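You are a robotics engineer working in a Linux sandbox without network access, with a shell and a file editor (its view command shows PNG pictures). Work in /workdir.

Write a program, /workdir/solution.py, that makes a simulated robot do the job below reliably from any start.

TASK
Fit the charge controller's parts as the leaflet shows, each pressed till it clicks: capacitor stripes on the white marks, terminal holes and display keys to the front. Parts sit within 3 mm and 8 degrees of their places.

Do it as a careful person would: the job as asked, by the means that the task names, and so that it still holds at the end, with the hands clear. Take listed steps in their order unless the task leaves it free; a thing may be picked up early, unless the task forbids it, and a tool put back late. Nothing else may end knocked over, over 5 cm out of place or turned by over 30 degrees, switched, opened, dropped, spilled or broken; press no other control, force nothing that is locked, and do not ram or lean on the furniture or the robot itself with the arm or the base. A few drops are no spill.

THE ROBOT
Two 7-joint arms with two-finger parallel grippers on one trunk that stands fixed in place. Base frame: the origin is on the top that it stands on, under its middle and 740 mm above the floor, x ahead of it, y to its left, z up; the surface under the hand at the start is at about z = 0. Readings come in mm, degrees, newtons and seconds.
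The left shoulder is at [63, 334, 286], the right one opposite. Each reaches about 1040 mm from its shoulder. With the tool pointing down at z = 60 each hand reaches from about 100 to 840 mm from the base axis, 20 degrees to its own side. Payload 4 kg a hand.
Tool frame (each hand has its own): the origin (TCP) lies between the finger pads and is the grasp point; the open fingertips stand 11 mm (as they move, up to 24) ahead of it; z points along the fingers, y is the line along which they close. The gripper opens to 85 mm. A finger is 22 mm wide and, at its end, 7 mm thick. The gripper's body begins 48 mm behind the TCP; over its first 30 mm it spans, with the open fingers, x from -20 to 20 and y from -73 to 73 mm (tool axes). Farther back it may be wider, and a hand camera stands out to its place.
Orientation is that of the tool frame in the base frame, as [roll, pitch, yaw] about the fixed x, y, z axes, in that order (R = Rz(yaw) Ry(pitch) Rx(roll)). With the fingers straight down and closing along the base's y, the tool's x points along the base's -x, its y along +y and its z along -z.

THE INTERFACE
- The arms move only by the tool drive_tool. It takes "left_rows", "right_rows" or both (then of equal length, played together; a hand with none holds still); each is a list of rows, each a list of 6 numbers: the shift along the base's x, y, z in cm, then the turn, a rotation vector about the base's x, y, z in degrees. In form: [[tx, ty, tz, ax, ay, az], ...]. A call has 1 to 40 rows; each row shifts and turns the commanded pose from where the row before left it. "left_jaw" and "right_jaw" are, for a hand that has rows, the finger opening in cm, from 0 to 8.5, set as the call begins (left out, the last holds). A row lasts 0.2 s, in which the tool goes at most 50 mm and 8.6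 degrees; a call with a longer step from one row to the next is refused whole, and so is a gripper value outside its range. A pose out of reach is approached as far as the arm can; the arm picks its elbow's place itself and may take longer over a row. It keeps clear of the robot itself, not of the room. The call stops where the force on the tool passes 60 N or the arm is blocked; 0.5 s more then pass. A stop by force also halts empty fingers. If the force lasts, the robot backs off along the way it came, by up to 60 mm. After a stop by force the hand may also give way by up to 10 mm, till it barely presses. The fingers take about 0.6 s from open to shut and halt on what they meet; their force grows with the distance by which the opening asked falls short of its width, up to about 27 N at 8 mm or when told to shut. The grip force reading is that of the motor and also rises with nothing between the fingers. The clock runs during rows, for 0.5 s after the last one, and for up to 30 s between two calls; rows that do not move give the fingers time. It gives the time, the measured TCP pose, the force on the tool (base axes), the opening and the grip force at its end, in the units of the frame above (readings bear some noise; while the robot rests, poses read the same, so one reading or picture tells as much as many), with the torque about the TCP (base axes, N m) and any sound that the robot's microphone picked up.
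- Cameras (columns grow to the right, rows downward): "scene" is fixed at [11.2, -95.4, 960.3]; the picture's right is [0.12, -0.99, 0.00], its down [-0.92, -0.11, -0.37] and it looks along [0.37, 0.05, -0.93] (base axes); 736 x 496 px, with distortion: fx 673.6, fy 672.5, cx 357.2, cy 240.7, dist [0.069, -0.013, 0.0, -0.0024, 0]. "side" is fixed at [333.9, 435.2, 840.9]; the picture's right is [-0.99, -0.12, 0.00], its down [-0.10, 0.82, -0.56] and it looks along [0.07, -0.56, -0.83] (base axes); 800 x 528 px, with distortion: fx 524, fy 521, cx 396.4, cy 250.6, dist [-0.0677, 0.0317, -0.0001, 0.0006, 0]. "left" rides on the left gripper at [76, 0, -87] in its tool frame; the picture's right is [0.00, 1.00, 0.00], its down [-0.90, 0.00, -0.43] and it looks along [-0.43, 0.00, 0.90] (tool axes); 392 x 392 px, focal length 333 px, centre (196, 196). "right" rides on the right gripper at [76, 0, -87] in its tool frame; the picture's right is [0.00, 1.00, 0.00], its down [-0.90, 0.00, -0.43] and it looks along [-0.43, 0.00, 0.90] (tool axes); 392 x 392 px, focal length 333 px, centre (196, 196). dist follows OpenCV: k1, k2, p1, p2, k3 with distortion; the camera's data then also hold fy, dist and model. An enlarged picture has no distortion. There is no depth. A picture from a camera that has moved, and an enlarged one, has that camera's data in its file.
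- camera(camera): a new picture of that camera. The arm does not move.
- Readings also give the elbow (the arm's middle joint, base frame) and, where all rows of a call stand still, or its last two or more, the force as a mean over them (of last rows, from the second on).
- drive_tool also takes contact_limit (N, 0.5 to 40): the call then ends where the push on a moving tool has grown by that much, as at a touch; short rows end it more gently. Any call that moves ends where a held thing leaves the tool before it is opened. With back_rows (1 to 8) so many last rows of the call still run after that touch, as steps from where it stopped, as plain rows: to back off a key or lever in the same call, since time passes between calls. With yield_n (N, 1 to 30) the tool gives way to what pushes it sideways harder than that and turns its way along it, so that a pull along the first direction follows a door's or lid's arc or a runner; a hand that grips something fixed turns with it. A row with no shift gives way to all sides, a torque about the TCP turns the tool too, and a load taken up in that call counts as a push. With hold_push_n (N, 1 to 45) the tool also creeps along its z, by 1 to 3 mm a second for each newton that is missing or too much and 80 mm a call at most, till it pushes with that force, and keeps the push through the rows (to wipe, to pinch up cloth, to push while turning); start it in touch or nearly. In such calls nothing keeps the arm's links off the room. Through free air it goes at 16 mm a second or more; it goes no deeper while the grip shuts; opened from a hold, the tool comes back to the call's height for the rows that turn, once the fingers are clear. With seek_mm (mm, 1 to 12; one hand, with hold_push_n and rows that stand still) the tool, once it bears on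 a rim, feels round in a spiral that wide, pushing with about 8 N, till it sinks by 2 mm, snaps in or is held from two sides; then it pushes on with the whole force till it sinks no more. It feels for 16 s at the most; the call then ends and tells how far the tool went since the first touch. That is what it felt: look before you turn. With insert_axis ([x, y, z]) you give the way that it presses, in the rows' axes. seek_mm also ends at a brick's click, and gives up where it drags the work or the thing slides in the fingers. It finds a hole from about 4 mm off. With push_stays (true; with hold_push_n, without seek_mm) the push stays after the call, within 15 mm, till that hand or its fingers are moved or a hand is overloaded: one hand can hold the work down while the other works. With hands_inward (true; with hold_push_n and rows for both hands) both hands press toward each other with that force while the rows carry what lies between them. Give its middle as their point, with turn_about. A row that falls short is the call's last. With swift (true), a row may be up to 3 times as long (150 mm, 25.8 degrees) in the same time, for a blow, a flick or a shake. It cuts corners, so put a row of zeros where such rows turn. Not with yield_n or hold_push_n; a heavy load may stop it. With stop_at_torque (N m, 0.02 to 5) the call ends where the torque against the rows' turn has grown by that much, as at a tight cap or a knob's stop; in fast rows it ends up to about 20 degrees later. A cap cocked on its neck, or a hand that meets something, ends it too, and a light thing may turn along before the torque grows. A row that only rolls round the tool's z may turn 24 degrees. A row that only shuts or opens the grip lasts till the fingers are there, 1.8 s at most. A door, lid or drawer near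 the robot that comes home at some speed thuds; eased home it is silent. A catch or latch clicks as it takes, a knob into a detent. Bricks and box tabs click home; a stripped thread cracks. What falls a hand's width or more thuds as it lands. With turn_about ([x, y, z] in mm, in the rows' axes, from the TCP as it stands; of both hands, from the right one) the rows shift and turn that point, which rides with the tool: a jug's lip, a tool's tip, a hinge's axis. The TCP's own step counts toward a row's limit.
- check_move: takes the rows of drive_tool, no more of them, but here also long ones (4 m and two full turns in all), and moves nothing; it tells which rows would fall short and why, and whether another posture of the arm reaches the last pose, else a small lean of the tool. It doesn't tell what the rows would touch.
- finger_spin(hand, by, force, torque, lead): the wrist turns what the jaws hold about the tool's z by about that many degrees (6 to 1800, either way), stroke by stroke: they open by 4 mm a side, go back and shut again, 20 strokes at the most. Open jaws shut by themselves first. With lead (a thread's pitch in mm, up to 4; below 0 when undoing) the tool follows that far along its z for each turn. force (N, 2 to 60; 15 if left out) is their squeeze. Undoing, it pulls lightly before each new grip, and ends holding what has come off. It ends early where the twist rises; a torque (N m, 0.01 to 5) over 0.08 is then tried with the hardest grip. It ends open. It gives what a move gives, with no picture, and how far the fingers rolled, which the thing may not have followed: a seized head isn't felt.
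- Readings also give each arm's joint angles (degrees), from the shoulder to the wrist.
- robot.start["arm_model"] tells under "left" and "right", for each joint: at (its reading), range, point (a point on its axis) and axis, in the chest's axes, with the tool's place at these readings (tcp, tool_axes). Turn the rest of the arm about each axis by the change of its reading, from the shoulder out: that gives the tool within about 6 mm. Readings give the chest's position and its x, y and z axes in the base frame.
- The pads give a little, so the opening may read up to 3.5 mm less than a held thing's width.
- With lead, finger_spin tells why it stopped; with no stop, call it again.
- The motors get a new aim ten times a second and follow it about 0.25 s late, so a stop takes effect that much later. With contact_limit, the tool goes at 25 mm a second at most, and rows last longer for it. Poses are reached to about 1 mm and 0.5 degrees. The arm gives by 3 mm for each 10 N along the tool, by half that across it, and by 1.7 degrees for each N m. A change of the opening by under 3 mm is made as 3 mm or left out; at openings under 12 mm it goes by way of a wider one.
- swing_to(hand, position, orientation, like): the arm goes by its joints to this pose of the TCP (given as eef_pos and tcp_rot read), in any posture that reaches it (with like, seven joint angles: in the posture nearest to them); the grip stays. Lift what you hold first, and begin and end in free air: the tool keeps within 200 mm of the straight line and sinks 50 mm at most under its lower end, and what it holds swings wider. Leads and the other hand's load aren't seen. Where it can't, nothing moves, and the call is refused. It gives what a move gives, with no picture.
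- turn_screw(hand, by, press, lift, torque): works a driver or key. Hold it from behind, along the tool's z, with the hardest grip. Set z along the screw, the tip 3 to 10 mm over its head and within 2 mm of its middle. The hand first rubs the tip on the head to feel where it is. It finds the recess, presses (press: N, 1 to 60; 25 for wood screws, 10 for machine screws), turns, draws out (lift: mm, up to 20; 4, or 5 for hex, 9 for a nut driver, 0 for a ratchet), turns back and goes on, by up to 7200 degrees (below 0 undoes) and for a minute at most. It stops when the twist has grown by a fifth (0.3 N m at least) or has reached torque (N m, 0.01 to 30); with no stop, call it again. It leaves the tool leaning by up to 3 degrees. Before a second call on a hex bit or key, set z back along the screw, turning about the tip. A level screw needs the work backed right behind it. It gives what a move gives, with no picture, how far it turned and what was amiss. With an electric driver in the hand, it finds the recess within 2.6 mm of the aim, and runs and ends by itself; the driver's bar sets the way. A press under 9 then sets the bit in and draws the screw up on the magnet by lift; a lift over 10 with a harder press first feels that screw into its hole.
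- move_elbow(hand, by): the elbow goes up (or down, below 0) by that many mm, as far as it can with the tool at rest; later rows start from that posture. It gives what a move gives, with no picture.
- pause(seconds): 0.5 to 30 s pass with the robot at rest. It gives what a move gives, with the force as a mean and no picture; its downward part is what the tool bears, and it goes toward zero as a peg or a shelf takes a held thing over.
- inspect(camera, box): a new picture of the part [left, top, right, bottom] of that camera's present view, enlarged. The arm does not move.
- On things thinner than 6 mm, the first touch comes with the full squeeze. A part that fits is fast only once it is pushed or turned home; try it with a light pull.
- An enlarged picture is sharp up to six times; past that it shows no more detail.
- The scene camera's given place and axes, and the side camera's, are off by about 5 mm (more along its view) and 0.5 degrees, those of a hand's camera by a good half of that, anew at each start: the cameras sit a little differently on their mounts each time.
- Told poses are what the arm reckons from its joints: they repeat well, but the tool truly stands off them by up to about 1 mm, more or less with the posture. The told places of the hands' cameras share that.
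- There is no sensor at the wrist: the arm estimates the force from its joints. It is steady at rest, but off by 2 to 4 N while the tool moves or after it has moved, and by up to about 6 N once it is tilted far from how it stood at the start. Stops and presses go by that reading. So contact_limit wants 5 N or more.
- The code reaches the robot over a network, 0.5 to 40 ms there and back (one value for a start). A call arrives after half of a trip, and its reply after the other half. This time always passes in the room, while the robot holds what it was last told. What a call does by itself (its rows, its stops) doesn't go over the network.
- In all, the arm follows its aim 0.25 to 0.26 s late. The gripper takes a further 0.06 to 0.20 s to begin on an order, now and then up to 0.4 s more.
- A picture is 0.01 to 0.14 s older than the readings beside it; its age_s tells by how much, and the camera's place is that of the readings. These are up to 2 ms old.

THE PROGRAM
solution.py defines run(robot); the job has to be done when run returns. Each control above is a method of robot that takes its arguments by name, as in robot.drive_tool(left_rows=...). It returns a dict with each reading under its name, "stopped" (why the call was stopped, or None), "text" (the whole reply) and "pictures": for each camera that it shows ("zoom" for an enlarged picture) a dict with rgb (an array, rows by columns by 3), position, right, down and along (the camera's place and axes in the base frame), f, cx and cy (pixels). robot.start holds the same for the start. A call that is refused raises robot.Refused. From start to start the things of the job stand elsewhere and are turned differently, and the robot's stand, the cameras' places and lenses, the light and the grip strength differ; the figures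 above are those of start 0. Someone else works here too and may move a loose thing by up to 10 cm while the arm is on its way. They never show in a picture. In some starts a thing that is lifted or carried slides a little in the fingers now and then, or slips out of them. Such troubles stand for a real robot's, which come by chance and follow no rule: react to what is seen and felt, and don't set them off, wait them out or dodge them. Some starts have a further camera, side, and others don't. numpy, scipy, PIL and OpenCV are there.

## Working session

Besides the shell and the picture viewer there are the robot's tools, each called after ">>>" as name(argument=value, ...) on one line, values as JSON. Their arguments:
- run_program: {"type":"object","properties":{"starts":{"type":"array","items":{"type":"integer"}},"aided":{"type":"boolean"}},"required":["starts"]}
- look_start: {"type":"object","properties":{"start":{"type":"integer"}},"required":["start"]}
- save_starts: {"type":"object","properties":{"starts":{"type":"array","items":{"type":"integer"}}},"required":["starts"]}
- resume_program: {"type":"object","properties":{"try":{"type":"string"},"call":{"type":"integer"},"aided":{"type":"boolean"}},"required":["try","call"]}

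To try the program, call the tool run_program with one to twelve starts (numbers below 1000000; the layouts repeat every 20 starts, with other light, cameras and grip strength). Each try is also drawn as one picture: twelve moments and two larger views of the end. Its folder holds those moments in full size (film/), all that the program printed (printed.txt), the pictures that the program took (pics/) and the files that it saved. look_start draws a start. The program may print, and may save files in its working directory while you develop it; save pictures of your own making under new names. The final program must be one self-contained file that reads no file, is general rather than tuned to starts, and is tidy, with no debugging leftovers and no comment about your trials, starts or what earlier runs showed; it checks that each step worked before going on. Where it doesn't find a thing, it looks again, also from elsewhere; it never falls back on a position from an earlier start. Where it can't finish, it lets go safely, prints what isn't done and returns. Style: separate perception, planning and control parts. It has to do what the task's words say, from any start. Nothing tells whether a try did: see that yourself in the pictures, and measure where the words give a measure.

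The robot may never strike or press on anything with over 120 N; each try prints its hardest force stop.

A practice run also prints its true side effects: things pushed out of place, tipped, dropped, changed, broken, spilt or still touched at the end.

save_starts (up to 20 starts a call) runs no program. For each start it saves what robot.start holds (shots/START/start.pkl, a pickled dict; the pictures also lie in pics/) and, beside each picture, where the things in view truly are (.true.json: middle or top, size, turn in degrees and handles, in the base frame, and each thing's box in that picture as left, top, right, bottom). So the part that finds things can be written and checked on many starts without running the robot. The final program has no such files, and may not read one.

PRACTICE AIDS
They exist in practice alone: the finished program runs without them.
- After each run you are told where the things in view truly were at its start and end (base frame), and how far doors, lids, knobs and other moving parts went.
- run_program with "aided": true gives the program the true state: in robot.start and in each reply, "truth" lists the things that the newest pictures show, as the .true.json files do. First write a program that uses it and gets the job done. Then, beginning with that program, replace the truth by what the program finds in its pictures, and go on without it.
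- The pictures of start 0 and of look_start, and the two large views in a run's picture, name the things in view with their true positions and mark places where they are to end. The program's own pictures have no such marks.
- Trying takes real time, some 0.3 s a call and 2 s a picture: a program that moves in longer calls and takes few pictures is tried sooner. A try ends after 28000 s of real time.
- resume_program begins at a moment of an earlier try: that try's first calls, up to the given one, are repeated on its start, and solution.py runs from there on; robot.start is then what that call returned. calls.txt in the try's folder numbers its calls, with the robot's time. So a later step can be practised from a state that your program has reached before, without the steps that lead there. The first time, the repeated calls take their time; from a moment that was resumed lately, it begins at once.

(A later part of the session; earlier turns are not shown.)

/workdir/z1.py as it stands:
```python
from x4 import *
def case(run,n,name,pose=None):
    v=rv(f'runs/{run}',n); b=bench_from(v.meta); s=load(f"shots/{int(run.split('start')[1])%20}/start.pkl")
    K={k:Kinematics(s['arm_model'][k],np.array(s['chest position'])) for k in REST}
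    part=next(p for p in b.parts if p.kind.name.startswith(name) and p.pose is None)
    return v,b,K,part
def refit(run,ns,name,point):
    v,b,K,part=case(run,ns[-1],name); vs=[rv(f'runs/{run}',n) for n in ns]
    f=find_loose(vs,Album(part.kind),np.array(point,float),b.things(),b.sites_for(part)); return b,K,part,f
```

```bash
cd /workdir; cat src/33_calib.py src/33_ground.py src/33_loose.py src/34_bench.py
```

```text
def calibrate(views, board):
    """Finds how a hand's camera truly sits on its mount, from pictures of the board in several postures.

    Gives the camera's correction, the board's pose and the least support of any picture.
    """
    fits = []
    for view in views:
        _, guess = search(view, [(BOARD, np.eye(4))], board[:3, 3], 20.0, heading(board) + np.arange(-3, 3.1, 1.5), 1.5)
        fits.append(fit_pose([view], BOARD, guess, (8, 8, 8, 1, 1, 2), reaches=(3.0, 2.0, 1.0, 0.5)))
    start = shift(*fits[0].pose[:2, 3], BOARD_HEIGHT) @ turn(z=heading(fits[0].pose))

    def misfit(values):
        correction, pose = nudge(values[:6]), start @ nudge(values[6:])
        rows = [values / (3, 3, 5, 0.3, 0.3, 0.3, 20, 20, 0.7, 0.05, 0.05, 5)]
        for view, fit in zip(views, fits):
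            seen = view.told @ correction @ inverse(view.pose) @ fit.pose
            rows.append(offset(pose, seen) / (0.25, 0.25, 0.25, 0.12, 0.12, 0.05))
        return np.concatenate(rows)

    values = least_squares(misfit, np.zeros(12), loss="soft_l1", f_scale=2.0).x
    return nudge(values[:6]), start @ nudge(values[6:]), min(fit.support for fit in fits)



def disc(radius):
    return cv2.getStructuringElement(cv2.MORPH_ELLIPSE, (2 * int(radius) + 1,) * 2)


def is_table(colours):
    """Which colours have the hue of the table, in light or in shade."""
    red, green, blue = np.moveaxis(colours + 3, -1, 0)
    return (red < 0.3 * (green + blue)) & (np.abs(np.log(blue / green)) < 0.3) & (green > 15)


MAP_CORNER, MAP_SIZE = np.array([-100, -800]), np.array([1000, 1600])


class Ground:
    """Where the pictures have shown bare table. Anything else that isn't part of the job is in the way."""

    CELL, LOW, SLOPE = 5, 55.0, 2.0

    def __init__(self):
        x, y = np.meshgrid(*(np.arange(0, size, self.CELL) + self.CELL / 2 for size in MAP_SIZE))
        self.grid = np.stack([x + MAP_CORNER[0], y + MAP_CORNER[1], np.zeros_like(x)], axis=-1)
        self.bare = np.zeros(x.shape, bool)

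    def note(self, view):
        pixels = view.project(self.grid)
        self.bare |= view.inside(pixels) & is_table(view.sample(pixels))

    def is_bare(self, places):
        x, y = np.moveaxis(np.clip(places[..., :2] - MAP_CORNER, 0, MAP_SIZE - 1) // self.CELL, -1, 0).astype(int)
        return self.bare[y, x]

    def heights(self, known):
        """For each cell, how high a strange thing may stand there: narrow ones are taken as low, wide ones to lean back."""
        free = cv2.morphologyEx(self.bare.astype(np.uint8), cv2.MORPH_OPEN, disc(1))
        for shape, pose in known:
            corners = (carry(pose, shape.corners) - self.grid[0, 0])[:, :2] / self.CELL
            hull = cv2.convexHull(np.round(corners).astype(np.int32))
            cv2.fillConvexPoly(free, hull, 1)
            cv2.polylines(free, [hull], True, 1, 5)
        low, wide = (cv2.morphologyEx(1 - free, cv2.MORPH_OPEN, disc(radius)) for radius in (2, 8))
        ahead = self.grid[..., 0] - MAP_CORNER[0]
        depth = ahead - np.maximum.accumulate(ahead * (1 - wide), axis=1)
        return (low * self.LOW + depth * self.SLOPE).astype(np.float32)


def affinity(colours, others):
    """How alike colours are, from 0 to 1. Light and shade count little."""
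    first, second = ((each + 10) @ OPPONENT for each in (colours, others))
    hue = first[..., 1:] / first[..., :1] - second[..., 1:] / second[..., :1]
    return 1 / (1 + 36 * dot(hue, hue) + 1.4 * np.log(first[..., 0] / second[..., 0]) ** 2)


def grain(colours):
    """A picture's edges as vectors of twice their angle, so that light on dark counts as dark on light."""
    smooth = likeness(colours)
    right, down = (cv2.Sobel(smooth, -1, *order, scale=1 / 8) for order in ((1, 0), (0, 1)))
    power = dot(right, right) + dot(down, down) + 4.0
    return np.dstack([dot(right, right) - dot(down, down), 2 * dot(right, down)]) / power[..., None]


def facing(point, eye):
    """The frame at a point whose z axis goes to the eye."""
    sight = unit(eye - point)
    return shift(*point) @ turn(*unit(np.cross(UP, sight)) * np.degrees(np.arccos(sight[2])))


class Album:
    """How a kind of part looks from all sides: its edges, and where it shows each of its colours."""

    EYE, BACKDROP, CHANCE = 200 * UP, (255, 0, 255), 0.2

    def __init__(self, kind):
        self.kind, corners = kind, kind.shape.corners
        self.middle = (corners.min(axis=0) + corners.max(axis=0)) / 2
        self.radius = length(corners - self.middle).max()
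        self.cell = max(1.0, self.radius / 16)
        self.half = int(self.radius / self.cell) + 3
        self.palette = np.unique(kind.shape.colours, axis=0)
        pictures, poses = [], []
        for tilt in np.arange(0, 181, 22.5):
            for roll in np.linspace(0, 360, max(4 * round(4 * np.sin(np.radians(tilt))), 1), endpoint=False):
                pose = turn(x=tilt) @ turn(z=roll)
                layers = self.portrait(pose)
                for angle in range(0, 360, 10):
                    warp = cv2.getRotationMatrix2D((2 * self.half,) * 2, -angle, 1.0) / 2
                    picture = cv2.warpAffine(layers, warp, (2 * self.half + 1,) * 2, flags=cv2.INTER_NEAREST)
                    picture[..., :2] = picture[..., :2] @ turn(z=2 * angle)[:2, :2].T
                    pictures.append(picture)
                    poses.append(turn(z=angle) @ pose)
        self.pictures, self.poses = np.array(pictures), np.array(poses)
        self.colour = self.palette[self.pictures[..., 2:].sum(axis=(0, 1, 2)).argmax()]
        self.dues = 0.3 * (self.pictures[..., :2] ** 2).sum(axis=(1, 2, 3))

    def plane(self, margin):
        return level_grid(np.zeros(3), (self.half + margin + 0.1) * self.cell, self.cell / 2)

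    def portrait(self, pose):
        """The part's edges and the patches of its colours, seen from above when it is turned to that pose."""
        plane, scene = self.plane(0), Scene([(self.kind.shape, pose @ shift(*-self.middle))])
        _, number, normal = scene.cast(self.EYE, unit(plane - self.EYE).reshape(-1, 3))
        paints = np.where(number[:, None] < 0, self.BACKDROP, scene.colours[number]).reshape(plane.shape)
        shading = (0.9 + normal @ (0.1, 0.15, 0.1)).reshape(*plane.shape[:2], 1)
        patches = [(paints == paint).all(axis=2) for paint in self.palette]
        return cv2.GaussianBlur(np.dstack([grain(paints * shading), *patches]).astype(np.float32), (0, 0), 1.0)

    def match(self, view, frame, known, reach):
        """How well a view agrees with each picture, at each shift of up to `reach` cells in a frame's plane."""
        plane = carry(frame, self.plane(reach))
        colours = flattened(view, plane, self.cell / 2)
        behind = known.paint(view.eye, unit(plane - view.eye).reshape(-1, 3))[0].reshape(plane.shape)
        usual = np.maximum(affinity(colours, behind), self.CHANCE)
        odds = [0.15 * np.tanh(np.log(affinity(colours, paint) / usual)) for paint in self.palette]
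        layers = cv2.GaussianBlur(np.dstack([grain(colours), *odds]).astype(np.float32), (0, 0), 1.5)[::2, ::2]
        windows = np.lib.stride_tricks.sliding_window_view(layers, self.pictures.shape[1:])
        scores = self.pictures.reshape(len(self.poses), -1) @ windows.reshape((2 * reach + 1) ** 2, -1).T
        return (scores - self.dues[:, None]).reshape(-1, 2 * reach + 1, 2 * reach + 1)

    def spot(self, view, ray, known, reach):
        """The best agreement near a line of sight, and where the part's middle would then be."""
        distance = min(known.cast(view.eye, ray[None])[0][0], view.eye[2] / -ray[2])
        frame = facing(view.eye + ray * (distance - 10), view.eye)
        scores = self.match(view, frame, known, reach).max(axis=0)
        row, column = np.array(np.unravel_index(scores.argmax(), scores.shape)) - reach
        return scores.max(), carry(frame, (column * self.cell, row * self.cell, 0))

    def guesses(self, views, point, known, count=3):
        """The poses near a point, in different attitudes, that agree best with all the views together."""
        reach, steps = int(16 / self.cell), lattice((-8, 8), (-8, 8), (-14, 16), 1.2 * self.cell)
        frames = [facing(point, view.eye) for view in views]
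        poses, total = frames[0] @ self.poses, 0.0
        for view, frame in zip(views, frames):
            own, seen = (Rotation.from_matrix(each[:, :3, :3]).as_quat() for each in (self.poses, inverse(frame) @ poses))
            column, row = np.clip(np.round(steps @ frame[:3, :2] / self.cell).astype(int) + reach, 0, 2 * reach).T
            total += self.match(view, frame, known, reach)[np.abs(seen @ own.T).argmax(axis=1)][:, row, column]
        chosen, axes = [], [2] if self.kind.round else [0, 1, 2]
        for index in np.argsort(-total.max(axis=1))[:400]:
            pose = shift(*steps[total[index].argmax()]) @ poses[index] @ shift(*-self.middle)
            new = all(np.abs(np.diag(inverse(pose) @ other)[axes]).min() < 0.87 for other in chosen)
            if new and len(chosen) < count and not known.buries(self.kind.shape, pose):
                chosen.append(pose)
        return chosen


def sightings(view, album, bench, fingers, near):
    """The places where a hand's picture may show a part that isn't accounted for, the likeliest first."""
    known = Scene([fingers, *bench.things()])
    pixels = np.dstack(np.meshgrid(*(np.arange(0, size, 2.0) for size in view.size)))
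    rays, colours = view.rays(pixels), view.sample(pixels)
    behind, things = (np.array(rows) for rows in zip(*(known.paint(view.eye, row) for row in rays)))
    places = view.eye - rays * (view.eye[2] / rays[..., 2:])
    familiar = (things > 0) | bench.ground.is_bare(places)
    colours *= np.median(behind[familiar].sum(axis=1) / (colours[familiar].sum(axis=1) + 1))
    hue = affinity(colours, 0.9 * album.colour)
    odd_colours = np.maximum(hue - np.maximum(affinity(colours, behind), album.CHANCE), 0)
    odd_edges = np.maximum(length(grain(colours)) - cv2.dilate(length(grain(behind)), disc(1)), 0)
    hidden = cv2.dilate((things == 0).astype(np.uint8), disc(6))
    evidence = (odd_colours + hue * odd_edges) * np.where(familiar, 1, 0.2) * (1 - hidden)
    blur = album.radius / 8 * view.focal[0] / view.eye[2]
    evidence = cv2.GaussianBlur(evidence, (0, 0), blur) / (1 + (length(places - near) / 120) ** 2)
    peaks = np.argwhere((evidence == cv2.dilate(evidence, disc(3 * blur))) & (evidence > 0.003))
    peaks = sorted(map(tuple, peaks), key=lambda peak: -evidence[peak])[:12]
    spots = [(evidence[peak], *album.spot(view, rays[peak], known, 8)) for peak in peaks]
    return [point for _, _, point in sorted(spots, key=lambda spot: -spot[0] * max(spot[1], 10))]


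def resemblance(views, shape, pose, others):
    """How well a shape at that pose agrees with the pictures.

    Gives the agreement of its pattern of light and dark, that of its colours,
    and that of the colours which would be there without it.
    """
    corners, scenes, results = carry(pose, shape.corners), (Scene([(shape, pose), *others]), Scene(others)), []
    middle = corners.mean(axis=0)
    for view in views:
        plane = carry(facing(middle, view.eye), level_grid(np.zeros(3), length(corners - middle).max(), 0.5))
        (painted, things), (bare, _) = (scene.paint(view.eye, unit(plane - view.eye).reshape(-1, 3)) for scene in scenes)
        own = cv2.erode((things == 0).reshape(plane.shape[:2]).astype(np.uint8), disc(1)) > 0
        picture, painted, bare = flattened(view, plane, 0.5), painted.reshape(plane.shape), bare.reshape(plane.shape)
        if own.sum() > 50:
            model, seen = (tones - tones.mean(axis=0) for tones in (likeness(each)[own] for each in (painted, picture)))
            power = (dot(model, model).mean() + 9) * (dot(seen, seen).mean() + 9)
            results.append((dot(model, seen).mean() / np.sqrt(power),
                            *(affinity(each, picture)[own].mean() for each in (painted, bare))))
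    return np.mean(results or [(0, 0, 0)], axis=0)


def find_loose(views, album, point, others, sites):
    """The pose of a part that lies near a point in any attitude, or stands in one of the sites there.

    Gives first how credible that is, from 0 to about 1. The first view is the one from above.
    """
    kind, known, middle = album.kind, Scene(others), shift(z=album.kind.size[2] / 2)

    def best(guesses):
        fits = [fit_pose(views, kind.shape, guess, (3, 3, 3, 8, 8, 8), others, (2.5, 1.5, 1.0, 0.5)) for guess in guesses]
        return max(fits, key=lambda fit: fit.support + 0.5 * resemblance(views, kind.shape, fit.pose, others)[0] -
                   known.buries(kind.shape, fit.pose))

    def turned(pose, turns):
        return [pose @ middle @ each @ inverse(middle) for each in turns]

    _, point = album.spot(views[0], unit(point - views[0].eye), known, 5)
    guesses = album.guesses(views, point, known)
    guesses += [site.pose for site in sites if length((site.pose[:3, 3] - point)[:2]) < 15]
    if not guesses:
        return 0.0, None
    fit = best(guesses)
    if fit.support < 0.7:
        fit = best(turned(fit.pose, [turn(*axis) for axis in np.r_[[(0, 0, 0)], np.eye(3), -np.eye(3)] * 10]))
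    rolls = np.arange(0, kind.period, 30 if kind.round else 180)
    fit = best(turned(fit.pose, [turn(x=flip) @ turn(z=roll) for flip in (0, 180) for roll in rolls]))
    pattern, colouring, usual = resemblance(views, kind.shape, fit.pose, others)
    whole = sum(Outline(view, kind.shape, fit.pose, Scene([(kind.shape, fit.pose)])).expected.sum() for view in views)
    note("loose", kind.middle(fit.pose), lean(fit.pose), heading(fit.pose), fit.support, fit.extent / whole, pattern, colouring, usual)
    alike = fit.extent > 0.5 * whole and pattern > 0.15 and colouring > max(0.2, usual + 0.6 - fit.support * 1.1)
    sunk = carry(fit.pose, kind.shape.corners)[:, 2].min() < -3.5 or known.buries(kind.shape, fit.pose)
    credit = fit.support * min(fit.extent / max(whole, 1.0) + 0.2, 1.0) + 0.5 * pattern
    return (credit if alike and not sunk else 0.0), fit.pose


@dataclass(eq=False)
class Fixture:
    """The board or a tray, with the arm on whose side it stands."""
    name: str
    shape: Shape
    side: str
    pose: np.ndarray


@dataclass(eq=False)
class Site:
    """A seat on the board or a slot in a tray."""
    fixture: Fixture
    place: np.ndarray

    @property
    def pose(self):
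        return self.fixture.pose @ self.place

    def turns(self, period):
        return [Site(self.fixture, self.place @ turn(z=angle)) for angle in range(0, 360, period)]


@dataclass(eq=False)
class Part:
    """A part, the slot that it came in and its seat. It stands in a site, is loose at a pose, or is to be sought."""
    kind: Kind
    slot: Site
    seat: Site
    site: Site = None
    loose: np.ndarray = None
    last: np.ndarray = None
    clicked: bool = False
    misses: tuple = ()

    @property
    def pose(self):
        return self.site.pose if self.site else self.loose

    @property
    def seated(self):
        return self.site is not None and self.site.fixture is self.seat.fixture

    @property
    def fitted(self):
        return self.seated and self.clicked

    def lose(self, last):
        self.site, self.loose, self.last = None, None, last

    def settle(self, pose):
        """Notes where it was seen: in its seat, in its slot, or loose."""
        self.site, self.loose = None, pose
        plain = self.kind.round and self.kind.period < 360
        for site in self.seat.turns(self.kind.period) + self.slot.turns(180):
            x, y, z, *_, roll = offset(site.pose, pose)
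            if np.hypot(x, y) < 2 and z < self.kind.lead - 1.2 and lean(pose) < 8 and (plain or abs(roll) < 8):
                self.site = site
        self.clicked &= self.seated and pose[2, 3] < self.seat.pose[2, 3] + 1.5


class Bench:
    """What is known of the board, the trays and the parts."""

    def __init__(self):
        self.board = Fixture("board", BOARD, "left", None)
        self.trays = [Fixture(f"{side} tray", tray_shape(packing), side, None)
                      for side, packing in zip(("left", "right"), PACKING)]
        slots = [(kind, Site(tray, shift(x, y) @ turn(z=angle)))
                 for tray, packing in zip(self.trays, PACKING) for kind, x, y, angle in packing]
        self.parts = []
        for kind, place in LEAFLET:
            _, slot = slots.pop([packed for packed, _ in slots].index(kind))
            self.parts.append(Part(kind, slot, Site(self.board, shift(*place)), slot))
        self.ground = Ground()

    def contents(self, fixture):
        """A fixture and the parts that stand in it, in its own frame."""
        return [(fixture.shape, np.eye(4))] + [(part.kind.shape, part.site.place) for part in self.parts
                                               if part.site and part.site.fixture is fixture]

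    def vacancies(self, kind):
        """The empty slots that suit a kind's pins, each both ways round."""
        taken = [part.site.pose[:3, 3] for part in self.parts if part.site]
        slots = [part.slot for part in self.parts
                 if part.kind.feet[0] > kind.feet[0] - 0.1 and abs(part.kind.feet[1] - kind.feet[1]) < 0.1]
        return [site for slot in slots for site in slot.turns(180)
                if all(length(slot.pose[:3, 3] - place) > 5 for place in taken)]

    def sites_for(self, part):
        """The sites in which a part may stand, each in all the ways that it fits."""
        return part.seat.turns(part.kind.period) + self.vacancies(part.kind)

    def things(self, *but):
        """Each shape on the bench with its pose, leaving out some."""
        return ([(each.shape, each.pose) for each in (self.board, *self.trays) if each not in but] +
                [(part.kind.shape, part.pose) for part in self.parts if part not in but and part.pose is not None])


def find_fixture(view, contents, middle, radius, headings):
    """A fixture's pose in a hand's picture, from its own edges and those of the parts in it."""
    _, guess = locate(view, contents, middle, radius, headings)
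    whole = Shape([replace(solid, pose=pose @ solid.pose) for shape, pose in contents for solid in shape.solids], 2.0)
    guess = best_trial([view], whole, guess, trials(guess, span(4, 1), span(4, 1), 0, 0, 0, span(2, 1)), [], 0.7)
    return fit_pose([view], whole, guess, (3, 3, 0.1, 0.05, 0.05, 2), reaches=(2.0, 1.0, 0.7))


def find_again(view, fixture, others):
    """A fixture's pose in a picture from just over it, if it has hardly moved."""
    near = trials(fixture.pose, span(3, 0.6), span(3, 0.6), 0, 0, 0, 0)
    start = best_trial([view], fixture.shape, fixture.pose, near, others)
    return fit_pose([view], fixture.shape, start, (1, 1, 1, 0.03, 0.03, 0.1), others, (1.5, 0.7, 0.5))


def likelier(plain, bold, margin=0.08):
    """Of two fits the first, unless the second is clearly better."""
    return bold if bold.support > plain.support + margin else plain


def find_near(views, kind, guess, others, reach):
    """A part that lies as `guess` has it, though it may have been shifted by `reach` and turned a little."""
    swivel = 0.5 if kind.round and abs(guess[2, 2]) > 0.98 else 3.0
    spread = (3, 3, 0.3 * len(views) ** 2, 0.01, 0.01, swivel)
    near = trials(guess, span(reach, 0.8), span(reach, 0.8), 0, 0, 0, span(swivel, 3))
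    starts = guess, best_trial(views[-1:], kind.shape, guess, near, others)
    return likelier(*(fit_pose(views, kind.shape, start, spread, others) for start in starts), margin=0.0)


def stripe_roll(view, pose, others):
    """How far an upright capacitor is turned from that pose, by the stripe on its rim; 0 if that doesn't show."""
    angles = np.arange(-180, 180)
    radial = -np.c_[np.cos(np.radians(angles)), np.sin(np.radians(angles)), np.zeros(360)]
    rim = carry(pose, np.multiply.outer((7.3, 7.7, 8.1), radial) + CAPACITOR.size[2] * UP)
    tones = np.median(view.sample(view.project(rim)).mean(axis=2), axis=0)
    seen = Scene(others).cast(view.eye, unit(rim[1] - view.eye))[0] > length(rim[1] - view.eye)
    dark, light = np.percentile(tones * seen, (50, 90))
    bright = np.clip((tones - dark) / max(light - dark, 1) - 0.45, -0.25, 0.25) * seen
    scores = uniform_filter1d(bright, 69, mode="wrap") - 1e-4 * np.abs(angles)
    if light < 1.5 * dark + 8 or scores.max() < 0.1:
        return 0.0
    aside = wrapped(angles - angles[scores.argmax()])
    return angles[scores.argmax()] + aside[(bright > 0) & (np.abs(aside) < 45)].mean()


def find_slid(view, kind, expected, others):
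    """An upright part between the fingers, which may have slid along the vertical."""
    slid = best_trial([view], kind.shape, expected, trials(expected, 0, 0, np.arange(-9, 4, 0.3), 0, 0, 0), others, 0.3)
    return likelier(*(fit_pose([view], kind.shape, start, (0.03, 0.03, play, 0.05, 0.05, 0.05), others, (0.7, 0.5))
                      for start, play in ((expected, 0.3), (slid, 1.0))))


def find_held(view, kind, held, others):
    """A part that was at `held` in the tool's frame. A capacitor may also have rolled."""
    fit = find_slid(view, kind, view.tool @ held, others)
    roll = stripe_roll(view, fit.pose, others) if kind is CAPACITOR else 0
    return find_slid(view, kind, view.tool @ held @ turn(z=roll), others) if abs(roll) > 3 else fit


def find_proud(view, kind, seat, others):
    """A part that stands in its seat, though perhaps not home."""
    proud = best_trial([view], kind.shape, seat, trials(seat, 0, 0, np.arange(0, kind.lead + 1, 0.4), 0, 0, 0), others)
    return likelier(*(fit_pose([view], kind.shape, start, (0.15, 0.15, 0.2, 0.1, 0.1, 0.1), others) for start in (seat, proud)))
```

```bash
cd /workdir; cat src/31_edges.py src/32_search.py; sed -n 62,85p src/42_grasp.py; cat dbg.py inj.py inj2.py w2.py
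```

```text
OPPONENT = np.array([[0.29, 0.29, 0.29], [0.71, -0.71, 0.0], [0.41, 0.41, -0.82]]).T


class Outline:
    """The edges of a shape that a picture should show, with the change of colour across each."""

    def __init__(self, view, shape, pose, scene):
        points, tangents, index, crease = shape.outline(carry(inverse(pose), view.eye))
        world = carry(pose, points)
        keep = np.flatnonzero(view.inside(view.project(world), 4))
        depth = np.linalg.norm(world[keep] - view.eye, axis=1)
        keep = keep[scene.cast(view.eye, unit(world[keep] - view.eye), shrink=0.5)[0] > depth - 0.5]
        self.view, self.scale = view, view.scale(pose)
        self.points, self.pixels = points[keep], view.project(world[keep])
        self.runs = unit(view.project(carry(pose, self.points + 0.1 * tangents[keep])) - self.pixels)
        self.normals = self.runs[:, ::-1] * (1, -1)

        gap = max(0.3 * self.scale, 0.6)
        sides = np.concatenate([self.pixels - gap * self.normals, self.pixels + gap * self.normals])
        colours, things = scene.paint(view.eye, view.rays(sides))
        before, behind = np.split(colours, 2)
        border = np.not_equal(*np.split(things, 2))
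        owners = shape.owners[index[keep]]
        own = shape.colours[owners]
        self.strokes = shape.strokes[owners]
        alone = np.minimum(length(before - own), length(behind - own)) > 40
        line = 0.5 * (own - LACQUER) * (alone | (shape.halves[owners, 0] < 3))[:, None]
        contrast = np.where(self.strokes[:, None], line, behind - before) @ OPPONENT
        strength = length(contrast)
        shiny = (own == STEEL).all(axis=1)
        self.sense = unit(contrast) * ((length(contrast * (0.4, 1, 1)) > 22) & ~shiny)[:, None]
        self.faint = np.clip(0.15 * strength, 4, 10)
        notable = np.clip(strength / 25 + shiny, border * (before + behind).min(axis=1) / 500, 1)
        self.expected = shape.weights[index[keep]] * np.where(crease[keep], 0.3, 1.0) * notable

    def response(self, slopes):
        """How strongly the slopes of colour (points, trials, channels) speak for each edge."""
        size = length(slopes)
        agree = np.maximum(dot(slopes, self.sense[:, None]), 0)
        return np.where(self.sense.any(axis=1)[:, None], agree ** 2 / np.maximum(size, 1e-3), size)

    def trace(self, reach):
        """Finds each edge in the picture, within `reach` mm of where it should be."""
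        self.found, self.weights = self.pixels, self.expected
        if not len(self.points):
            return self
        width = max(reach * self.scale, 1.5)
        step = max(0.5, width / 24)
        sharp, soft = max(0.7, step) / step, max(0.3 * self.scale, 0.7, step) / step
        margin = int(2.5 * soft) + 1
        steps = np.arange(-int(width / step) - margin - 1, int(width / step) + margin + 2) * step
        line = self.pixels[:, None] + steps[:, None] * self.normals[:, None]
        profile = sum(self.view.sample(line + s * 0.3 * self.scale * self.runs[:, None]) for s in (-1, 0, 1))
        profile = (profile - profile.mean(axis=1, keepdims=True)) / 3 @ OPPONENT
        slopes = np.where(self.strokes[:, None, None], -3 * soft ** 2 * gaussian_filter1d(profile, soft, 1, order=2),
                          2.5 * sharp * gaussian_filter1d(profile, sharp, 1, order=1))
        score, steps = self.response(slopes[:, margin:-margin]), steps[margin:-margin]
        peak = (score[:, 1:-1] >= score[:, :-2]) & (score[:, 1:-1] > score[:, 2:])
        rating = peak * score[:, 1:-1] * np.exp(-0.5 * (steps[1:-1] / width) ** 2)
        best, row = rating.argmax(axis=1) + 1, np.arange(len(score))
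        low, top, high = (score[row, best + d] for d in (-1, 0, 1))
        fine = np.clip(0.5 * (low - high) / np.minimum(low - 2 * top + high, -1e-6), -0.5, 0.5)
        self.found = self.pixels + (steps[best] + fine * step)[:, None] * self.normals
        self.weights = self.expected * rating.any(axis=1) * np.clip((top - 1.5) / self.faint, 0, 1)
        return self

    def misses(self, pose):
        """How far, in pixels, each point lies off its traced edge with the shape at that pose."""
        return dot(self.view.project(carry(pose, self.points)) - self.found, self.normals)

    def rate(self, poses, blur):
        """For each of many poses near its own: the weight of the outline that falls on fitting edges."""
        if not len(self.points):
            return np.zeros(len(poses))
        sigma = max(blur * self.scale, 0.7)
        smooth = cv2.GaussianBlur((self.view.rgb @ OPPONENT).astype(np.float32), (0, 0), sigma)
        world = np.einsum("kij,nj->nki", poses[:, :3, :3], self.points) + poses[:, :3, 3]
        pixels = self.view.project(world).astype(np.float32)
        right, down = (cv2.remap(cv2.Sobel(smooth, -1, *order, scale=2.5 * sigma / 8), pixels, None, cv2.INTER_LINEAR)
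                       for order in ((1, 0), (0, 1)))
        across, along = (right * way[:, :1, None] + down * way[:, 1:, None] for way in (self.normals, self.runs))
        response = np.maximum(self.response(across) - length(along), 0)
        return self.expected @ (response / (response + self.faint[:, None]))


def trials(pose, *ranges):
    """A pose, varied by all combinations of the values given for three shifts and three turns in the base's axes."""
    steps = np.array(np.meshgrid(*ranges), float).reshape(6, -1).T.reshape(-1, 2, 3)
    poses = np.tile(pose, (len(steps), 1, 1))
    poses[:, :3, :3] = Rotation.from_rotvec(steps[:, 1], degrees=True).as_matrix() @ pose[:3, :3]
    poses[:, :3, 3] += steps[:, 0]
    return poses


def span(reach, step):
    return np.arange(-round(reach / step), round(reach / step) + 1) * step


def best_trial(views, shape, pose, poses, others, blur=0.4):
    """Of many poses near `pose`, the one at which the shape's outline best falls on the pictures' edges."""
    scene = Scene([(shape, pose), *others])
    return poses[sum(Outline(view, shape, pose, scene).rate(poses, blur) for view in views).argmax()]


@dataclass
class Fit:
    """A fitted pose; how much of the expected outline bears it out, and how much was in view."""
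    pose: np.ndarray
    support: float
    extent: float
    outlines: list


def fit_pose(views, shape, guess, spread, others=(), reaches=(1.0, 0.5)):
    """Moves a shape from `guess` till its edges lie on those of the pictures.

    `spread` is how far it may go (three shifts and three turns in the base's
    axes); `others` are the shapes round it, with their poses.
    """
    pose, into_axes = guess, np.kron(np.eye(2), guess[:3, :3])
    stiffness = into_axes.T @ np.diag(1 / np.maximum(spread, 1e-3) ** 2) @ into_axes
    for reach in reaches:
        scene = Scene([(shape, pose), *others])
        outlines = [Outline(view, shape, pose, scene).trace(reach) for view in views]
        for cut in (1.2, 0.8, 0.6):
            matrix, pull = stiffness.copy(), stiffness @ offset(pose, guess)
            for outline in outlines:
                miss = outline.misses(pose)
                slopes = np.stack([outline.misses(pose @ nudge(0.01 * e)) - miss for e in np.eye(6)], 1) / 0.01
                trust = np.maximum(1 - (miss / max(cut * reach * outline.scale, 1.2)) ** 2, 0) ** 2
                weight = outline.weights * trust / max(1.0, 0.25 * outline.scale) ** 2
                matrix += slopes.T @ (weight[:, None] * slopes)
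                pull -= slopes.T @ (weight * miss)
            pose = pose @ nudge(np.linalg.solve(matrix, pull))
    extent = sum(outline.expected.sum() for outline in outlines)
    borne = sum(outline.weights[np.abs(outline.misses(pose)) < max(0.35 * outline.scale, 0.8)].sum()
                for outline in outlines)
    return Fit(pose, borne / max(extent, 1e-6), extent, outlines)


def level_grid(middle, radius, cell):
    """The points of a level square round `middle`: rows run along y, columns along x."""
    steps = np.arange(-int(radius / cell), int(radius / cell) + 1) * cell
    x, y = np.meshgrid(steps, steps)
    return np.stack([x, y, np.zeros_like(x)], axis=-1) + middle


def flattened(view, grid, cell):
    """The picture as it falls on a level grid; what it doesn't show is taken as table."""
    pixels = view.project(grid)
    blur = 0.4 * cell * view.focal[0] / np.linalg.norm(grid.mean(axis=(0, 1)) - view.eye)
    colours = cv2.remap(cv2.GaussianBlur(view.rgb, (0, 0), max(blur, 0.3)), pixels.astype(np.float32), None,
                        cv2.INTER_LINEAR)
    colours[~view.inside(pixels)] = TABLE
    return colours


def likeness(colours):
    """Colours in the form in which they are compared: brightness counts less than hue."""
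    return cv2.GaussianBlur((np.sqrt(colours) * 12 @ OPPONENT).astype(np.float32), (0, 0), 0.7)


def search(view, placed, middle, radius, headings, cell, margin=8.0):
    """Finds the level pose, within `radius` of `middle`, at which a group of shapes looks most like the picture.

    Gives the correlation and the pose.
    """
    middle = np.asarray(middle, float)
    size = max(np.abs(carry(pose, shape.edges[:, 0])[:, :2]).max() for shape, pose in placed) * 1.42 + margin
    window, area = level_grid(middle, size, cell), level_grid(middle, int(size / cell) * cell + radius, cell)
    picture = likeness(flattened(view, area, cell))
    rays = unit(window - view.eye).reshape(-1, 3)
    rim = cv2.getStructuringElement(cv2.MORPH_ELLIPSE, (2 * int(margin / cell) + 1,) * 2)
    best = -1.0, shift(*middle)
    for angle in headings:
        pose = shift(*middle) @ turn(z=angle)
        colours, number = Scene([(shape, pose @ at) for shape, at in placed]).paint(view.eye, rays)
        mask = cv2.dilate((number >= 0).reshape(window.shape[:2]).astype(np.uint8), rim)
        scores = correlation(picture, likeness(colours.reshape(window.shape)), mask)
        row, column = np.unravel_index(scores.argmax(), scores.shape)
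        if scores[row, column] > best[0]:
            half = len(window) // 2
            best = float(scores[row, column]), shift(*area[row + half, column + half]) @ turn(z=angle)
    return best


def correlation(picture, template, mask):
    """The normalised correlation of a masked template; flat regions score low."""
    mask = mask.astype(np.float32)
    count = mask.sum()
    template = (template - (template * mask[..., None]).sum(axis=(0, 1)) / count) * mask[..., None]
    power = float((template ** 2).sum())
    spread = cv2.matchTemplate((picture ** 2).sum(axis=2), mask, cv2.TM_CCORR)
    for channel in cv2.split(picture):
        spread -= cv2.matchTemplate(channel, mask, cv2.TM_CCORR) ** 2 / count
    return cv2.matchTemplate(picture, template, cv2.TM_CCORR) / np.sqrt(power * np.maximum(spread, 0.25 * power))


def locate(view, placed, middle, radius, headings):
    """A coarse search for a large thing, then a finer one."""
    _, pose = search(view, placed, middle, radius, headings, 4.0, 12.0)
    return search(view, placed, pose[:3, 3], 8.0, heading(pose) + np.arange(-6, 6.1, 1.5), 2.0)

            return -2 * length(sight + UP) - 0.03 * strain
        apart = min(length(sight - other[1]) for other in chosen)
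        return apart - 0.01 * strain - 0.0005 * np.abs(angles - chosen[-1][3]).max()

    while options and len(chosen) < count:
        chosen.append(options.pop(int(np.argmax([merit(option) for option in options]))))
    return [option[0] for option in chosen]


@dataclass
class Grasp:
    """A way to hold a part.

    tool: its pose in the part's frame as the fingers close. held: the part's
    pose in the tool's frame once they have. width: of the part between the
    pads. extent: of all of it along that line. true: the squeeze hardly turns
    it. firm: it also bears a press. slack: how far the width may turn out otherwise.
    """
    tool: np.ndarray
    held: np.ndarray
    width: float
    extent: float
    true: bool = False
    firm: bool = False


import pickle, sys
np.set_printoptions(precision=2,suppress=True,linewidth=200)
LOG=open('log.txt','w'); CALLS=[0]; NOTES=[]
HELD=[None]; LAST=[None]
def note(*a):
    if a[0] in('REF','CUR'): HELD[0]=a[1]; a=a[:1]
    s=' '.join(f'{x:.2f}' if isinstance(x,float) else str(x) for x in a); LOG.write(s+'\n'); LOG.flush(); NOTES.append(s)
class Spy:
    def __init__(s,robot): s.r=robot; s.start=robot.start; s.Refused=robot.Refused
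    def __getattr__(s,name):
        f=getattr(s.r,name)
        def g(**o):
            r=f(**o); CALLS[0]+=1; LAST[0]=r.get('truth')
            if name in('drive_tool','swing_to'):
                h=o.get('hand') or ('left' if 'left_rows' in o else 'right')
                ex={k:v for k,v in r.items() if not k.startswith(('left','right','chest','stopped')) and k not in('text','pictures','truth','clock','arm_model')}
                opt={k:v for k,v in o.items() if 'rows' not in k and k!='insert_axis'} if name=='drive_tool' else f"SWING to {np.round(o['position'],1)} like {np.round(o['like'])} got {np.round(r[h+'_joint angles'])} E{r[h+'_elbow']}"
                ex={k:v for k,v in ex.items() if 'so far' not in k}
                if any('leant' in k for k in ex): print(CALLS[0],ex)
                LOG.write(f"   #{CALLS[0]} {r['clock']} {h[0]} {r[h+'_eef_pos']} {r[h+'_tcp_rot']} F{r[h+'_force']} op {r[h+'_opening']}/{r[h+'_gripper_force']} E{r[h+'_elbow'][1]} {opt or ''} {(r['stopped'] or '')[:110]} {ex or ''}\n")
            elif r.get('pictures'):
                p=dict(list(r['pictures'].values())[0]); p['rgb']=cv2.imencode('.png',np.asarray(p['rgb'],np.uint8))[1].tobytes()
                arm=JOB[0].arms.get(o.get('camera')) if JOB else None
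                p['position']=np.array(p['position'])+(arm.datum if arm else 0)*UP
                m=dict(picture=p,camera=o.get('camera'),correction=arm.correction if arm else np.eye(4),opening=arm.opening if arm else 0,state=state() if JOB else None,truth=r.get('truth'),held=HELD[0])
                pickle.dump(m,open(f'v{CALLS[0]:03d}.pkl','wb'))
                LOG.write(f"   #{CALLS[0]} {name} {o.get('camera')}"+(f" aim-cam {offset(View(list(r["pictures"].values())[0],datum=arm.datum).tool,arm.pose)} bias {arm.bias}" if arm else '')+'\n')
            LOG.flush()
            return r
        return g
JOB=[]
def state():
    j=JOB[0]; b=j.bench
    return dict(order=1,board=b.board.pose,trays=[t.pose for t in b.trays],parts=[(p.site and ([b.board,*b.trays].index(p.site.fixture),p.site.place),p.loose,p.clicked) for p in b.parts],bare=np.packbits(b.ground.bare),load={s:a.load and b.parts.index(a.load) for s,a in j.arms.items()},arms={s:(a.correction,a.bias.copy(),a.pose) for s,a in j.arms.items()})
_init=Job.__init__
def init(self,robot): _init(self,robot); JOB[:]=[self]
Job.__init__=init
_run=run
def run(robot):
    _run(Spy(robot))
    print('clicked',sum(p.fitted for p in JOB[0].bench.parts),'rim',sum(n.startswith('rim') for n in NOTES),'calls',CALLS[0],'refused',sum(n.startswith('REFUSED') for n in NOTES))

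RNG=[None]; PLAN=[None]; COUNT={}
_pick=Job.pick; _travel=Arm.travel; _move=Arm.move
def let_fall(arm,rise=0):
    load=arm.load; arm.load=None; PLAN[0]=None; COUNT[load]=COUNT.get(load,0)+1
    note('INJECT',load.kind.name,arm.pose[:3,3]); print('inject',load.kind.name,np.round(arm.pose[:3,3]))
    arm.set_jaw(arm.opening+7)
    if rise: _move(arm,shift(z=rise)@arm.aim)
    arm.set_jaw(0); arm.load=load; arm.drive([np.zeros(6)])
def pick(self,arm,part,plan):
    if RNG[0] is None: RNG[0]=np.random.default_rng(int(abs(self.bench.trays[0].pose[0,3])*1000))
    r=RNG[0]; PLAN[0]=None
    if r.random()<RATE/(1+COUNT.get(part,0))**2: PLAN[0]=r.choice(['lift','up','swing'],p=[.15,.15,.7])
    _pick(self,arm,part,plan)
def move(self,*t,**o):
    if self.load and PLAN[0]=='lift':
        _move(self,shift(z=RNG[0].uniform(1,9))@self.aim); let_fall(self,35)
    return _move(self,*t,**o)
def travel(self,target,*later):
    if self.load and PLAN[0]=='up':
        _move(self,shift(z=RNG[0].uniform(15,70))@self.aim); let_fall(self,25)
    if self.load and PLAN[0]=='swing':
        _move(self,raised(self.aim,125)); f=min(RNG[0].uniform(0,1.15),1)
        _move(self,shift(*(target-self.aim)[:2,3]*f)@self.aim); let_fall(self)
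    return _travel(self,target,*later)
Job.pick=pick; Arm.travel=travel; Arm.move=move
RATE=0.25

_feel=Job.feel; R2=np.random.default_rng(1); ERR={}
def feel(self,arm,site,tool):
    e=ERR.setdefault(arm.load,R2.uniform(-1,1,2)*(1.0,0.6))*(RATE==0); note('ERR',e)
    return _feel(self,arm,site,beside(tool,*e))
Job.feel=feel
_run2=run
def run(robot):
    global RATE
    RATE=0 if int(abs(robot.start['left_eef_pos'][0])*10)%3==0 else 0.25
    print('rate',RATE); _run2(robot)
exec(open('dev.py').read())
run=sys.argv[1]; name=sys.argv[2]; ims=[]
for n in map(int,sys.argv[3:]):
    v=rv(run,n); t=v.meta['truth']
    if isinstance(t,dict): t=sum([x for x in t.values() if isinstance(x,list)],[])
    print(n,v.tool[:3,3],[{k:e[k] for k in e if k not in('name','box','size')} for e in t if name in e['name'] and length(np.array(e['centre'])-v.tool[:3,3])<60])
    ims.append(cv2.resize(np.clip(v.rgb*1.2,0,255),(520,520),interpolation=cv2.INTER_CUBIC))
save('pics/a.png',grid(ims,3))
```

```bash
cd /workdir; ls runs | tail -14; cat dev.py z12.py; grep -n "TROUBLE\|INJECT\|=====\|^plan\|^loose" runs/022_start82/log.txt | cut -c1-170 | head -80
```

```text
021_start5
022_start78
022_start79
022_start80
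022_start81
022_start82
022_start83
022_start84
022_start85
022_start86
022_start87
022_start88
022_start89
mock
import glob,pickle,sys,json
exec(''.join(open(f).read() for f in sorted(glob.glob('/workdir/src/*.py'))))
np.set_printoptions(precision=2,suppress=True,linewidth=170)
def load(f): return pickle.load(open(f,'rb'))
def save(f,im): cv2.imwrite(f,np.clip(im,0,255).astype(np.uint8)[...,::-1])
HE0={'left':nudge([-0.87,-2.83,1.94,-0.07,-0.05,-0.23]),'right':nudge([1.17,0.69,-5.08,-0.13,-0.16,0])}
def ortho(views,pose,xr,yr,z=0,s=8):
    X,Y=np.meshgrid(np.arange(xr[0]*s,xr[1]*s)/s,np.arange(yr[1]*s,yr[0]*s,-1)/s)
    P=carry(pose,np.stack([X,Y,0*X+z],-1)); out=np.zeros(X.shape+(3,),np.float32)
    for v in views:
        uv=v.project(P); m=v.inside(uv,-.5); out[m]=v.sample(uv)[m]
    return out
def overlay(e,pose,k=3,crop=None,img=None):
    v=e.view; im=cv2.resize(np.clip(v.rgb*1.25,0,255).astype(np.uint8),None,fx=k,fy=k,interpolation=cv2.INTER_CUBIC) if img is None else img
    if len(e.points):
      uv=(v.project(carry(pose,e.points))+.5)*k-.5; m=e.misses(pose); sc=v.focal[0]/np.linalg.norm(pose[:3,3]-v.eye)
      for p,w,x,d in zip(uv,e.weights,e.expected,m):
        if x<.03: continue
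        c=(0,255,0) if w>.3*x and abs(d)<max(.35*sc,.8) else (255,0,255)
        cv2.circle(im,tuple(np.round(p*16).astype(int)),14,c,-1,cv2.LINE_AA,4)
    return im
def crop(im,v,P,r,k,out=300):
    c=(v.project(P)+.5)*k; rr=int(r*k*v.focal[0]/np.linalg.norm(P-v.eye))
    return cv2.resize(cv2.getRectSubPix(im,(2*rr,2*rr),tuple(c)),(out,out),interpolation=cv2.INTER_AREA)
def mosaic(fs,he):
    ps=[load(f) for f in sorted(fs)]; n=max(int(f[-5]) for f in fs)+1
    p=dict(ps[0]); p['rgb']=np.vstack([np.hstack([q['rgb'] for q in ps[i:i+n]]) for i in range(0,len(ps),n)]); return View(p,he)
def grid(ims,n):
    ims=list(ims)
    while len(ims)%n: ims.append(ims[0]*0)
    return np.vstack([np.hstack(ims[i:i+n]) for i in range(0,len(ims),n)])
def rv(run,n):
    m=load(f'{run}/v{n:03d}.pkl'); f=[q for q in sorted(glob.glob(f'{run}/pics/*.json'),key=lambda q:int(q.split('/')[-1].split('_')[0])) if '/000_' not in q][sorted(int(q.split('/v')[-1][:-4]) for q in glob.glob(f'{run}/v*.pkl')).index(n)]
    p=json.load(open(f)); p['rgb']=cv2.imread(f[:-4]+'png')[...,::-1].copy()
    v=View(p,m['correction']); v.meta=m; return v
KINDS={k.name:k for k,_ in LEAFLET}
def wrist_angle(pose):
    x, y, _, _ = Rotation.from_matrix(pose[:3, :3]).as_quat()
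    return 315 + wrapped(2 * np.degrees(np.arctan2(y, x)) - 315)

def rv(run,n):
    m=load(f'{run}/v{n:03d}.pkl'); p=dict(m['picture']); p['rgb']=cv2.imdecode(np.frombuffer(p['rgb'],np.uint8),1)
    v=View(p,m['correction']); v.meta=m; return v
def bench_from(m):
    b=Bench(); s=m['state']; b.board.pose=s['board']; F=[b.board,*b.trays]
    for t,p in zip(b.trays,s['trays']): t.pose=p
    if 'order' not in s: b.parts=oldorder(b)
    for p,(site,loose,fitted) in zip(b.parts,s['parts']): p.site,p.loose,p.clicked=site and Site(F[site[0]],site[1]),loose,fitted
    if 'bare' in s: b.ground.bare=np.unpackbits(s['bare']).reshape(b.ground.bare.shape)>0
    return b

def oldorder(b): return sorted(b.parts,key=lambda p:(b.trays.index(p.slot.fixture),-p.slot.place[1,3],p.slot.place[0,3]))
def note(*a): pass
from z1 import *
run,n=sys.argv[1],int(sys.argv[2])
v=rv('runs/'+run,n); b=bench_from(v.meta)
c=Relief(b).cells; im=np.dstack([np.clip(c*4,0,255),np.clip(c*2,0,255),np.clip(c*.5,0,255)])
for x in range(0,900,100): im[:,x+100]=(0,90,255)
im=im[200:1400,100:800].transpose(1,0,2)[::-1,::-1]
sc=cv2.imread(f'runs/{run}/pics/000_scene.png')[...,::-1]
save('pics/a.png',np.hstack([cv2.resize(im,(850,496),interpolation=cv2.INTER_AREA),cv2.resize(sc,(736,496))]))
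35:===== red fuse
36:plan board right 0.00 0.09 5.00 17.00 [295.95 -64.49  40.02]
69:===== yellow fuse
73:plan board left 0.00 0.08 5.00 17.00 [295.85 -93.13  39.69]
84:INJECT yellow fuse [338.12 192.56  46.16]
89:TROUBLE it slipped out of the fingers
113:loose [337.15 192.97  16.39] 1.83 71.64 0.64 0.68 0.62 0.53 0.07
114:plan board left 0.00 0.00 5.00 17.00 [295.65 -94.04  40.04]
145:===== buzzer
149:plan board right 0.00 0.02 13.98 26.00 [ 296.39 -117.65   30.19]
162:INJECT buzzer [ 299.49 -130.1   124.96]
166:TROUBLE it slipped out of the fingers
193:loose [ 317.21 -136.77   34.9 ] 176.43 135.55 0.72 0.98 0.55 0.67 0.11
194:plan None right 15.00 15.00 7.22 16.69 [188.47 -43.05  10.41]
205:TROUBLE the fingers did not get hold of it
232:loose [ 316.43 -136.33   35.3 ] 178.98 84.67 0.76 0.99 0.55 0.65 0.12
234:plan None left 0.00 60.00 13.97 16.44 [190.02 -73.67  10.92]
248:TROUBLE the fingers did not get hold of it
273:loose [ 316.36 -136.67   35.19] 179.35 65.74 0.77 0.97 0.57 0.67 0.11
274:plan None right 15.00 15.00 5.36 16.89 [188.87 -42.66  10.08]
281:TROUBLE the fingers met something
308:loose [ 316.51 -136.44   34.98] 176.06 -106.15 0.78 0.98 0.54 0.67 0.12
309:plan None right 15.00 18.58 13.98 19.12 [188.42 -42.8   10.01]
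320:TROUBLE the fingers did not get hold of it
347:loose [ 315.88 -136.24   34.9 ] 179.05 66.03 0.76 1.01 0.59 0.67 0.11
349:plan None left 0.00 0.38 13.97 19.03 [188.61 -42.85  10.  ]
361:TROUBLE the fingers did not get hold of it
386:loose [ 313.17 -138.44   35.21] 179.36 75.56 0.70 0.96 0.58 0.67 0.13
387:plan None right 15.00 15.00 5.65 16.65 [188.88 -42.61  10.08]
398:TROUBLE the fingers did not get hold of it
425:loose [ 312.85 -138.27   34.94] 178.87 -132.66 0.77 0.97 0.61 0.67 0.13
427:plan None left 0.00 0.00 5.22 26.36 [188.56 -42.69  10.14]
441:TROUBLE the fingers did not get hold of it
466:loose [ 313.25 -138.44   34.97] 178.23 81.09 0.71 0.98 0.60 0.66 0.13
467:plan None right 0.00 0.00 4.47 19.11 [188.66 -42.73  10.21]
479:TROUBLE it slipped out of the fingers
505:loose [ 337.25 -146.55   36.32] 90.88 68.59 0.73 0.74 0.70 0.72 0.19
506:plan None right 15.00 15.00 10.26 32.50 [185.52 -38.72   7.15]
517:TROUBLE the fingers did not get hold of it
544:loose [ 338.65 -144.15   36.47] 91.41 -115.36 0.66 0.83 0.71 0.72 0.16
546:plan None left 5.00 4.90 10.00 23.19 [ 151.91 -144.6     6.87]
560:TROUBLE the fingers did not get hold of it
585:loose [ 334.09 -142.2    36.17] 92.05 67.17 0.66 0.89 0.70 0.73 0.17
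587:plan None left 5.00 2.95 10.00 23.28 [ 151.45 -144.67    6.88]
599:TROUBLE the fingers did not get hold of it
624:loose [ 334.27 -142.95   36.55] 92.66 69.11 0.69 0.89 0.71 0.72 0.17
626:plan None left 5.00 10.10 10.00 23.34 [ 152.38 -108.73    6.88]
638:TROUBLE the fingers did not get hold of it
663:loose [ 338.89 -147.12   36.58] 90.49 -167.25 0.67 0.75 0.76 0.75 0.17
664:plan None right 0.00 0.00 7.66 28.96 [190.32 -37.97   6.96]
675:TROUBLE the fingers did not get hold of it
702:loose [ 340.15 -147.88   36.6 ] 164.31 -93.95 0.41 0.80 0.47 0.69 0.22
712:loose [ 395.96 -167.16    5.77] 38.66 -28.89 0.20 0.75 -0.03 0.35 0.77
722:loose [ 279.12 -166.74    4.14] 133.84 83.88 0.18 0.75 0.07 0.35 0.56
745:loose [ 352.61 -165.78    9.77] 86.04 4.32 0.20 0.72 0.50 0.38 0.84
763:loose [ 327.79 -168.42   12.58] 126.20 -150.13 0.10 0.76 0.07 0.38 0.84
799:loose [ 380.26 -168.1     6.02] 120.29 170.79 0.20 0.71 0.17 0.40 0.83
813:loose [57.24 -1.97 21.03] 114.42 56.15 0.14 1.00 0.18 0.56 0.08
829:loose [ 398.86 -148.48   34.94] 89.94 0.89 0.20 0.77 0.21 0.21 0.60
848:loose [ 341.16 -145.62   38.82] 121.29 -16.48 0.29 0.90 0.46 0.61 0.25
865:loose [ 448.6  -240.85   35.96] 95.09 -141.70 0.13 1.00 0.06 0.34 0.69
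884:loose [399.11  54.69   5.33] 66.49 -74.68 0.25 0.86 0.07 0.28 0.51
894:loose [399.2   55.26   7.77] 77.47 90.44 0.23 0.72 0.09 0.27 0.56
916:loose [281.34  53.59   4.41] 131.79 -140.76 0.26 0.63 0.25 0.32 0.93
929:loose [395.89 169.19  17.63] 75.11 54.91 0.23 0.55 0.49 0.53 0.73
938:loose [54.12  5.52 17.84] 79.57 169.83 0.10 1.06 0.23 0.62 0.08
949:loose [298.42  53.91  27.82] 54.42 76.12 0.24 0.90 -0.05 0.25 0.86
971:loose [ 339.93 -146.87   34.26] 170.35 84.54 0.48 0.68 0.42 0.62 0.17
972:TROUBLE there is no way to take it up
997:loose [ 340.3  -147.8    36.45] 164.77 -85.20 0.43 0.81 0.40 0.66 0.22
1007:loose [ 277.65 -169.8     1.23] 106.96 31.05 0.17 0.50 0.19 0.30 0.51
1017:loose [ 400.1  -166.84    6.77] 96.62 -92.82 0.16 0.78 0.15 0.30 0.60
1032:loose [ 335.97 -167.71    9.96] 118.73 -9.97 0.13 0.75 0.12 0.39 0.84
1050:loose [ 346.91 -168.43   10.31] 79.77 -133.82 0.08 0.73 0.10 0.38 0.84
1071:loose [ 308.8  -167.72   29.31] 91.18 -89.61 0.16 0.90 0.04 0.29 0.86
1094:loose [ 380.15 -167.17    5.45] 139.39 119.90 0.22 0.71 -0.06 0.40 0.83
1106:loose [54.81 -3.22 17.17] 115.46 154.84 0.10 1.00 0.17 0.55 0.08
1118:loose [ 277.43 -147.45   12.06] 89.32 85.93 0.20 0.25 0.17 0.29 0.36
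1136:loose [ 398.75 -148.31   34.82] 88.16 1.03 0.19 0.74 0.19 0.20 0.61
1153:loose [402.47  35.89   9.76] 76.06 -92.41 0.15 0.67 0.18 0.32 0.30
```

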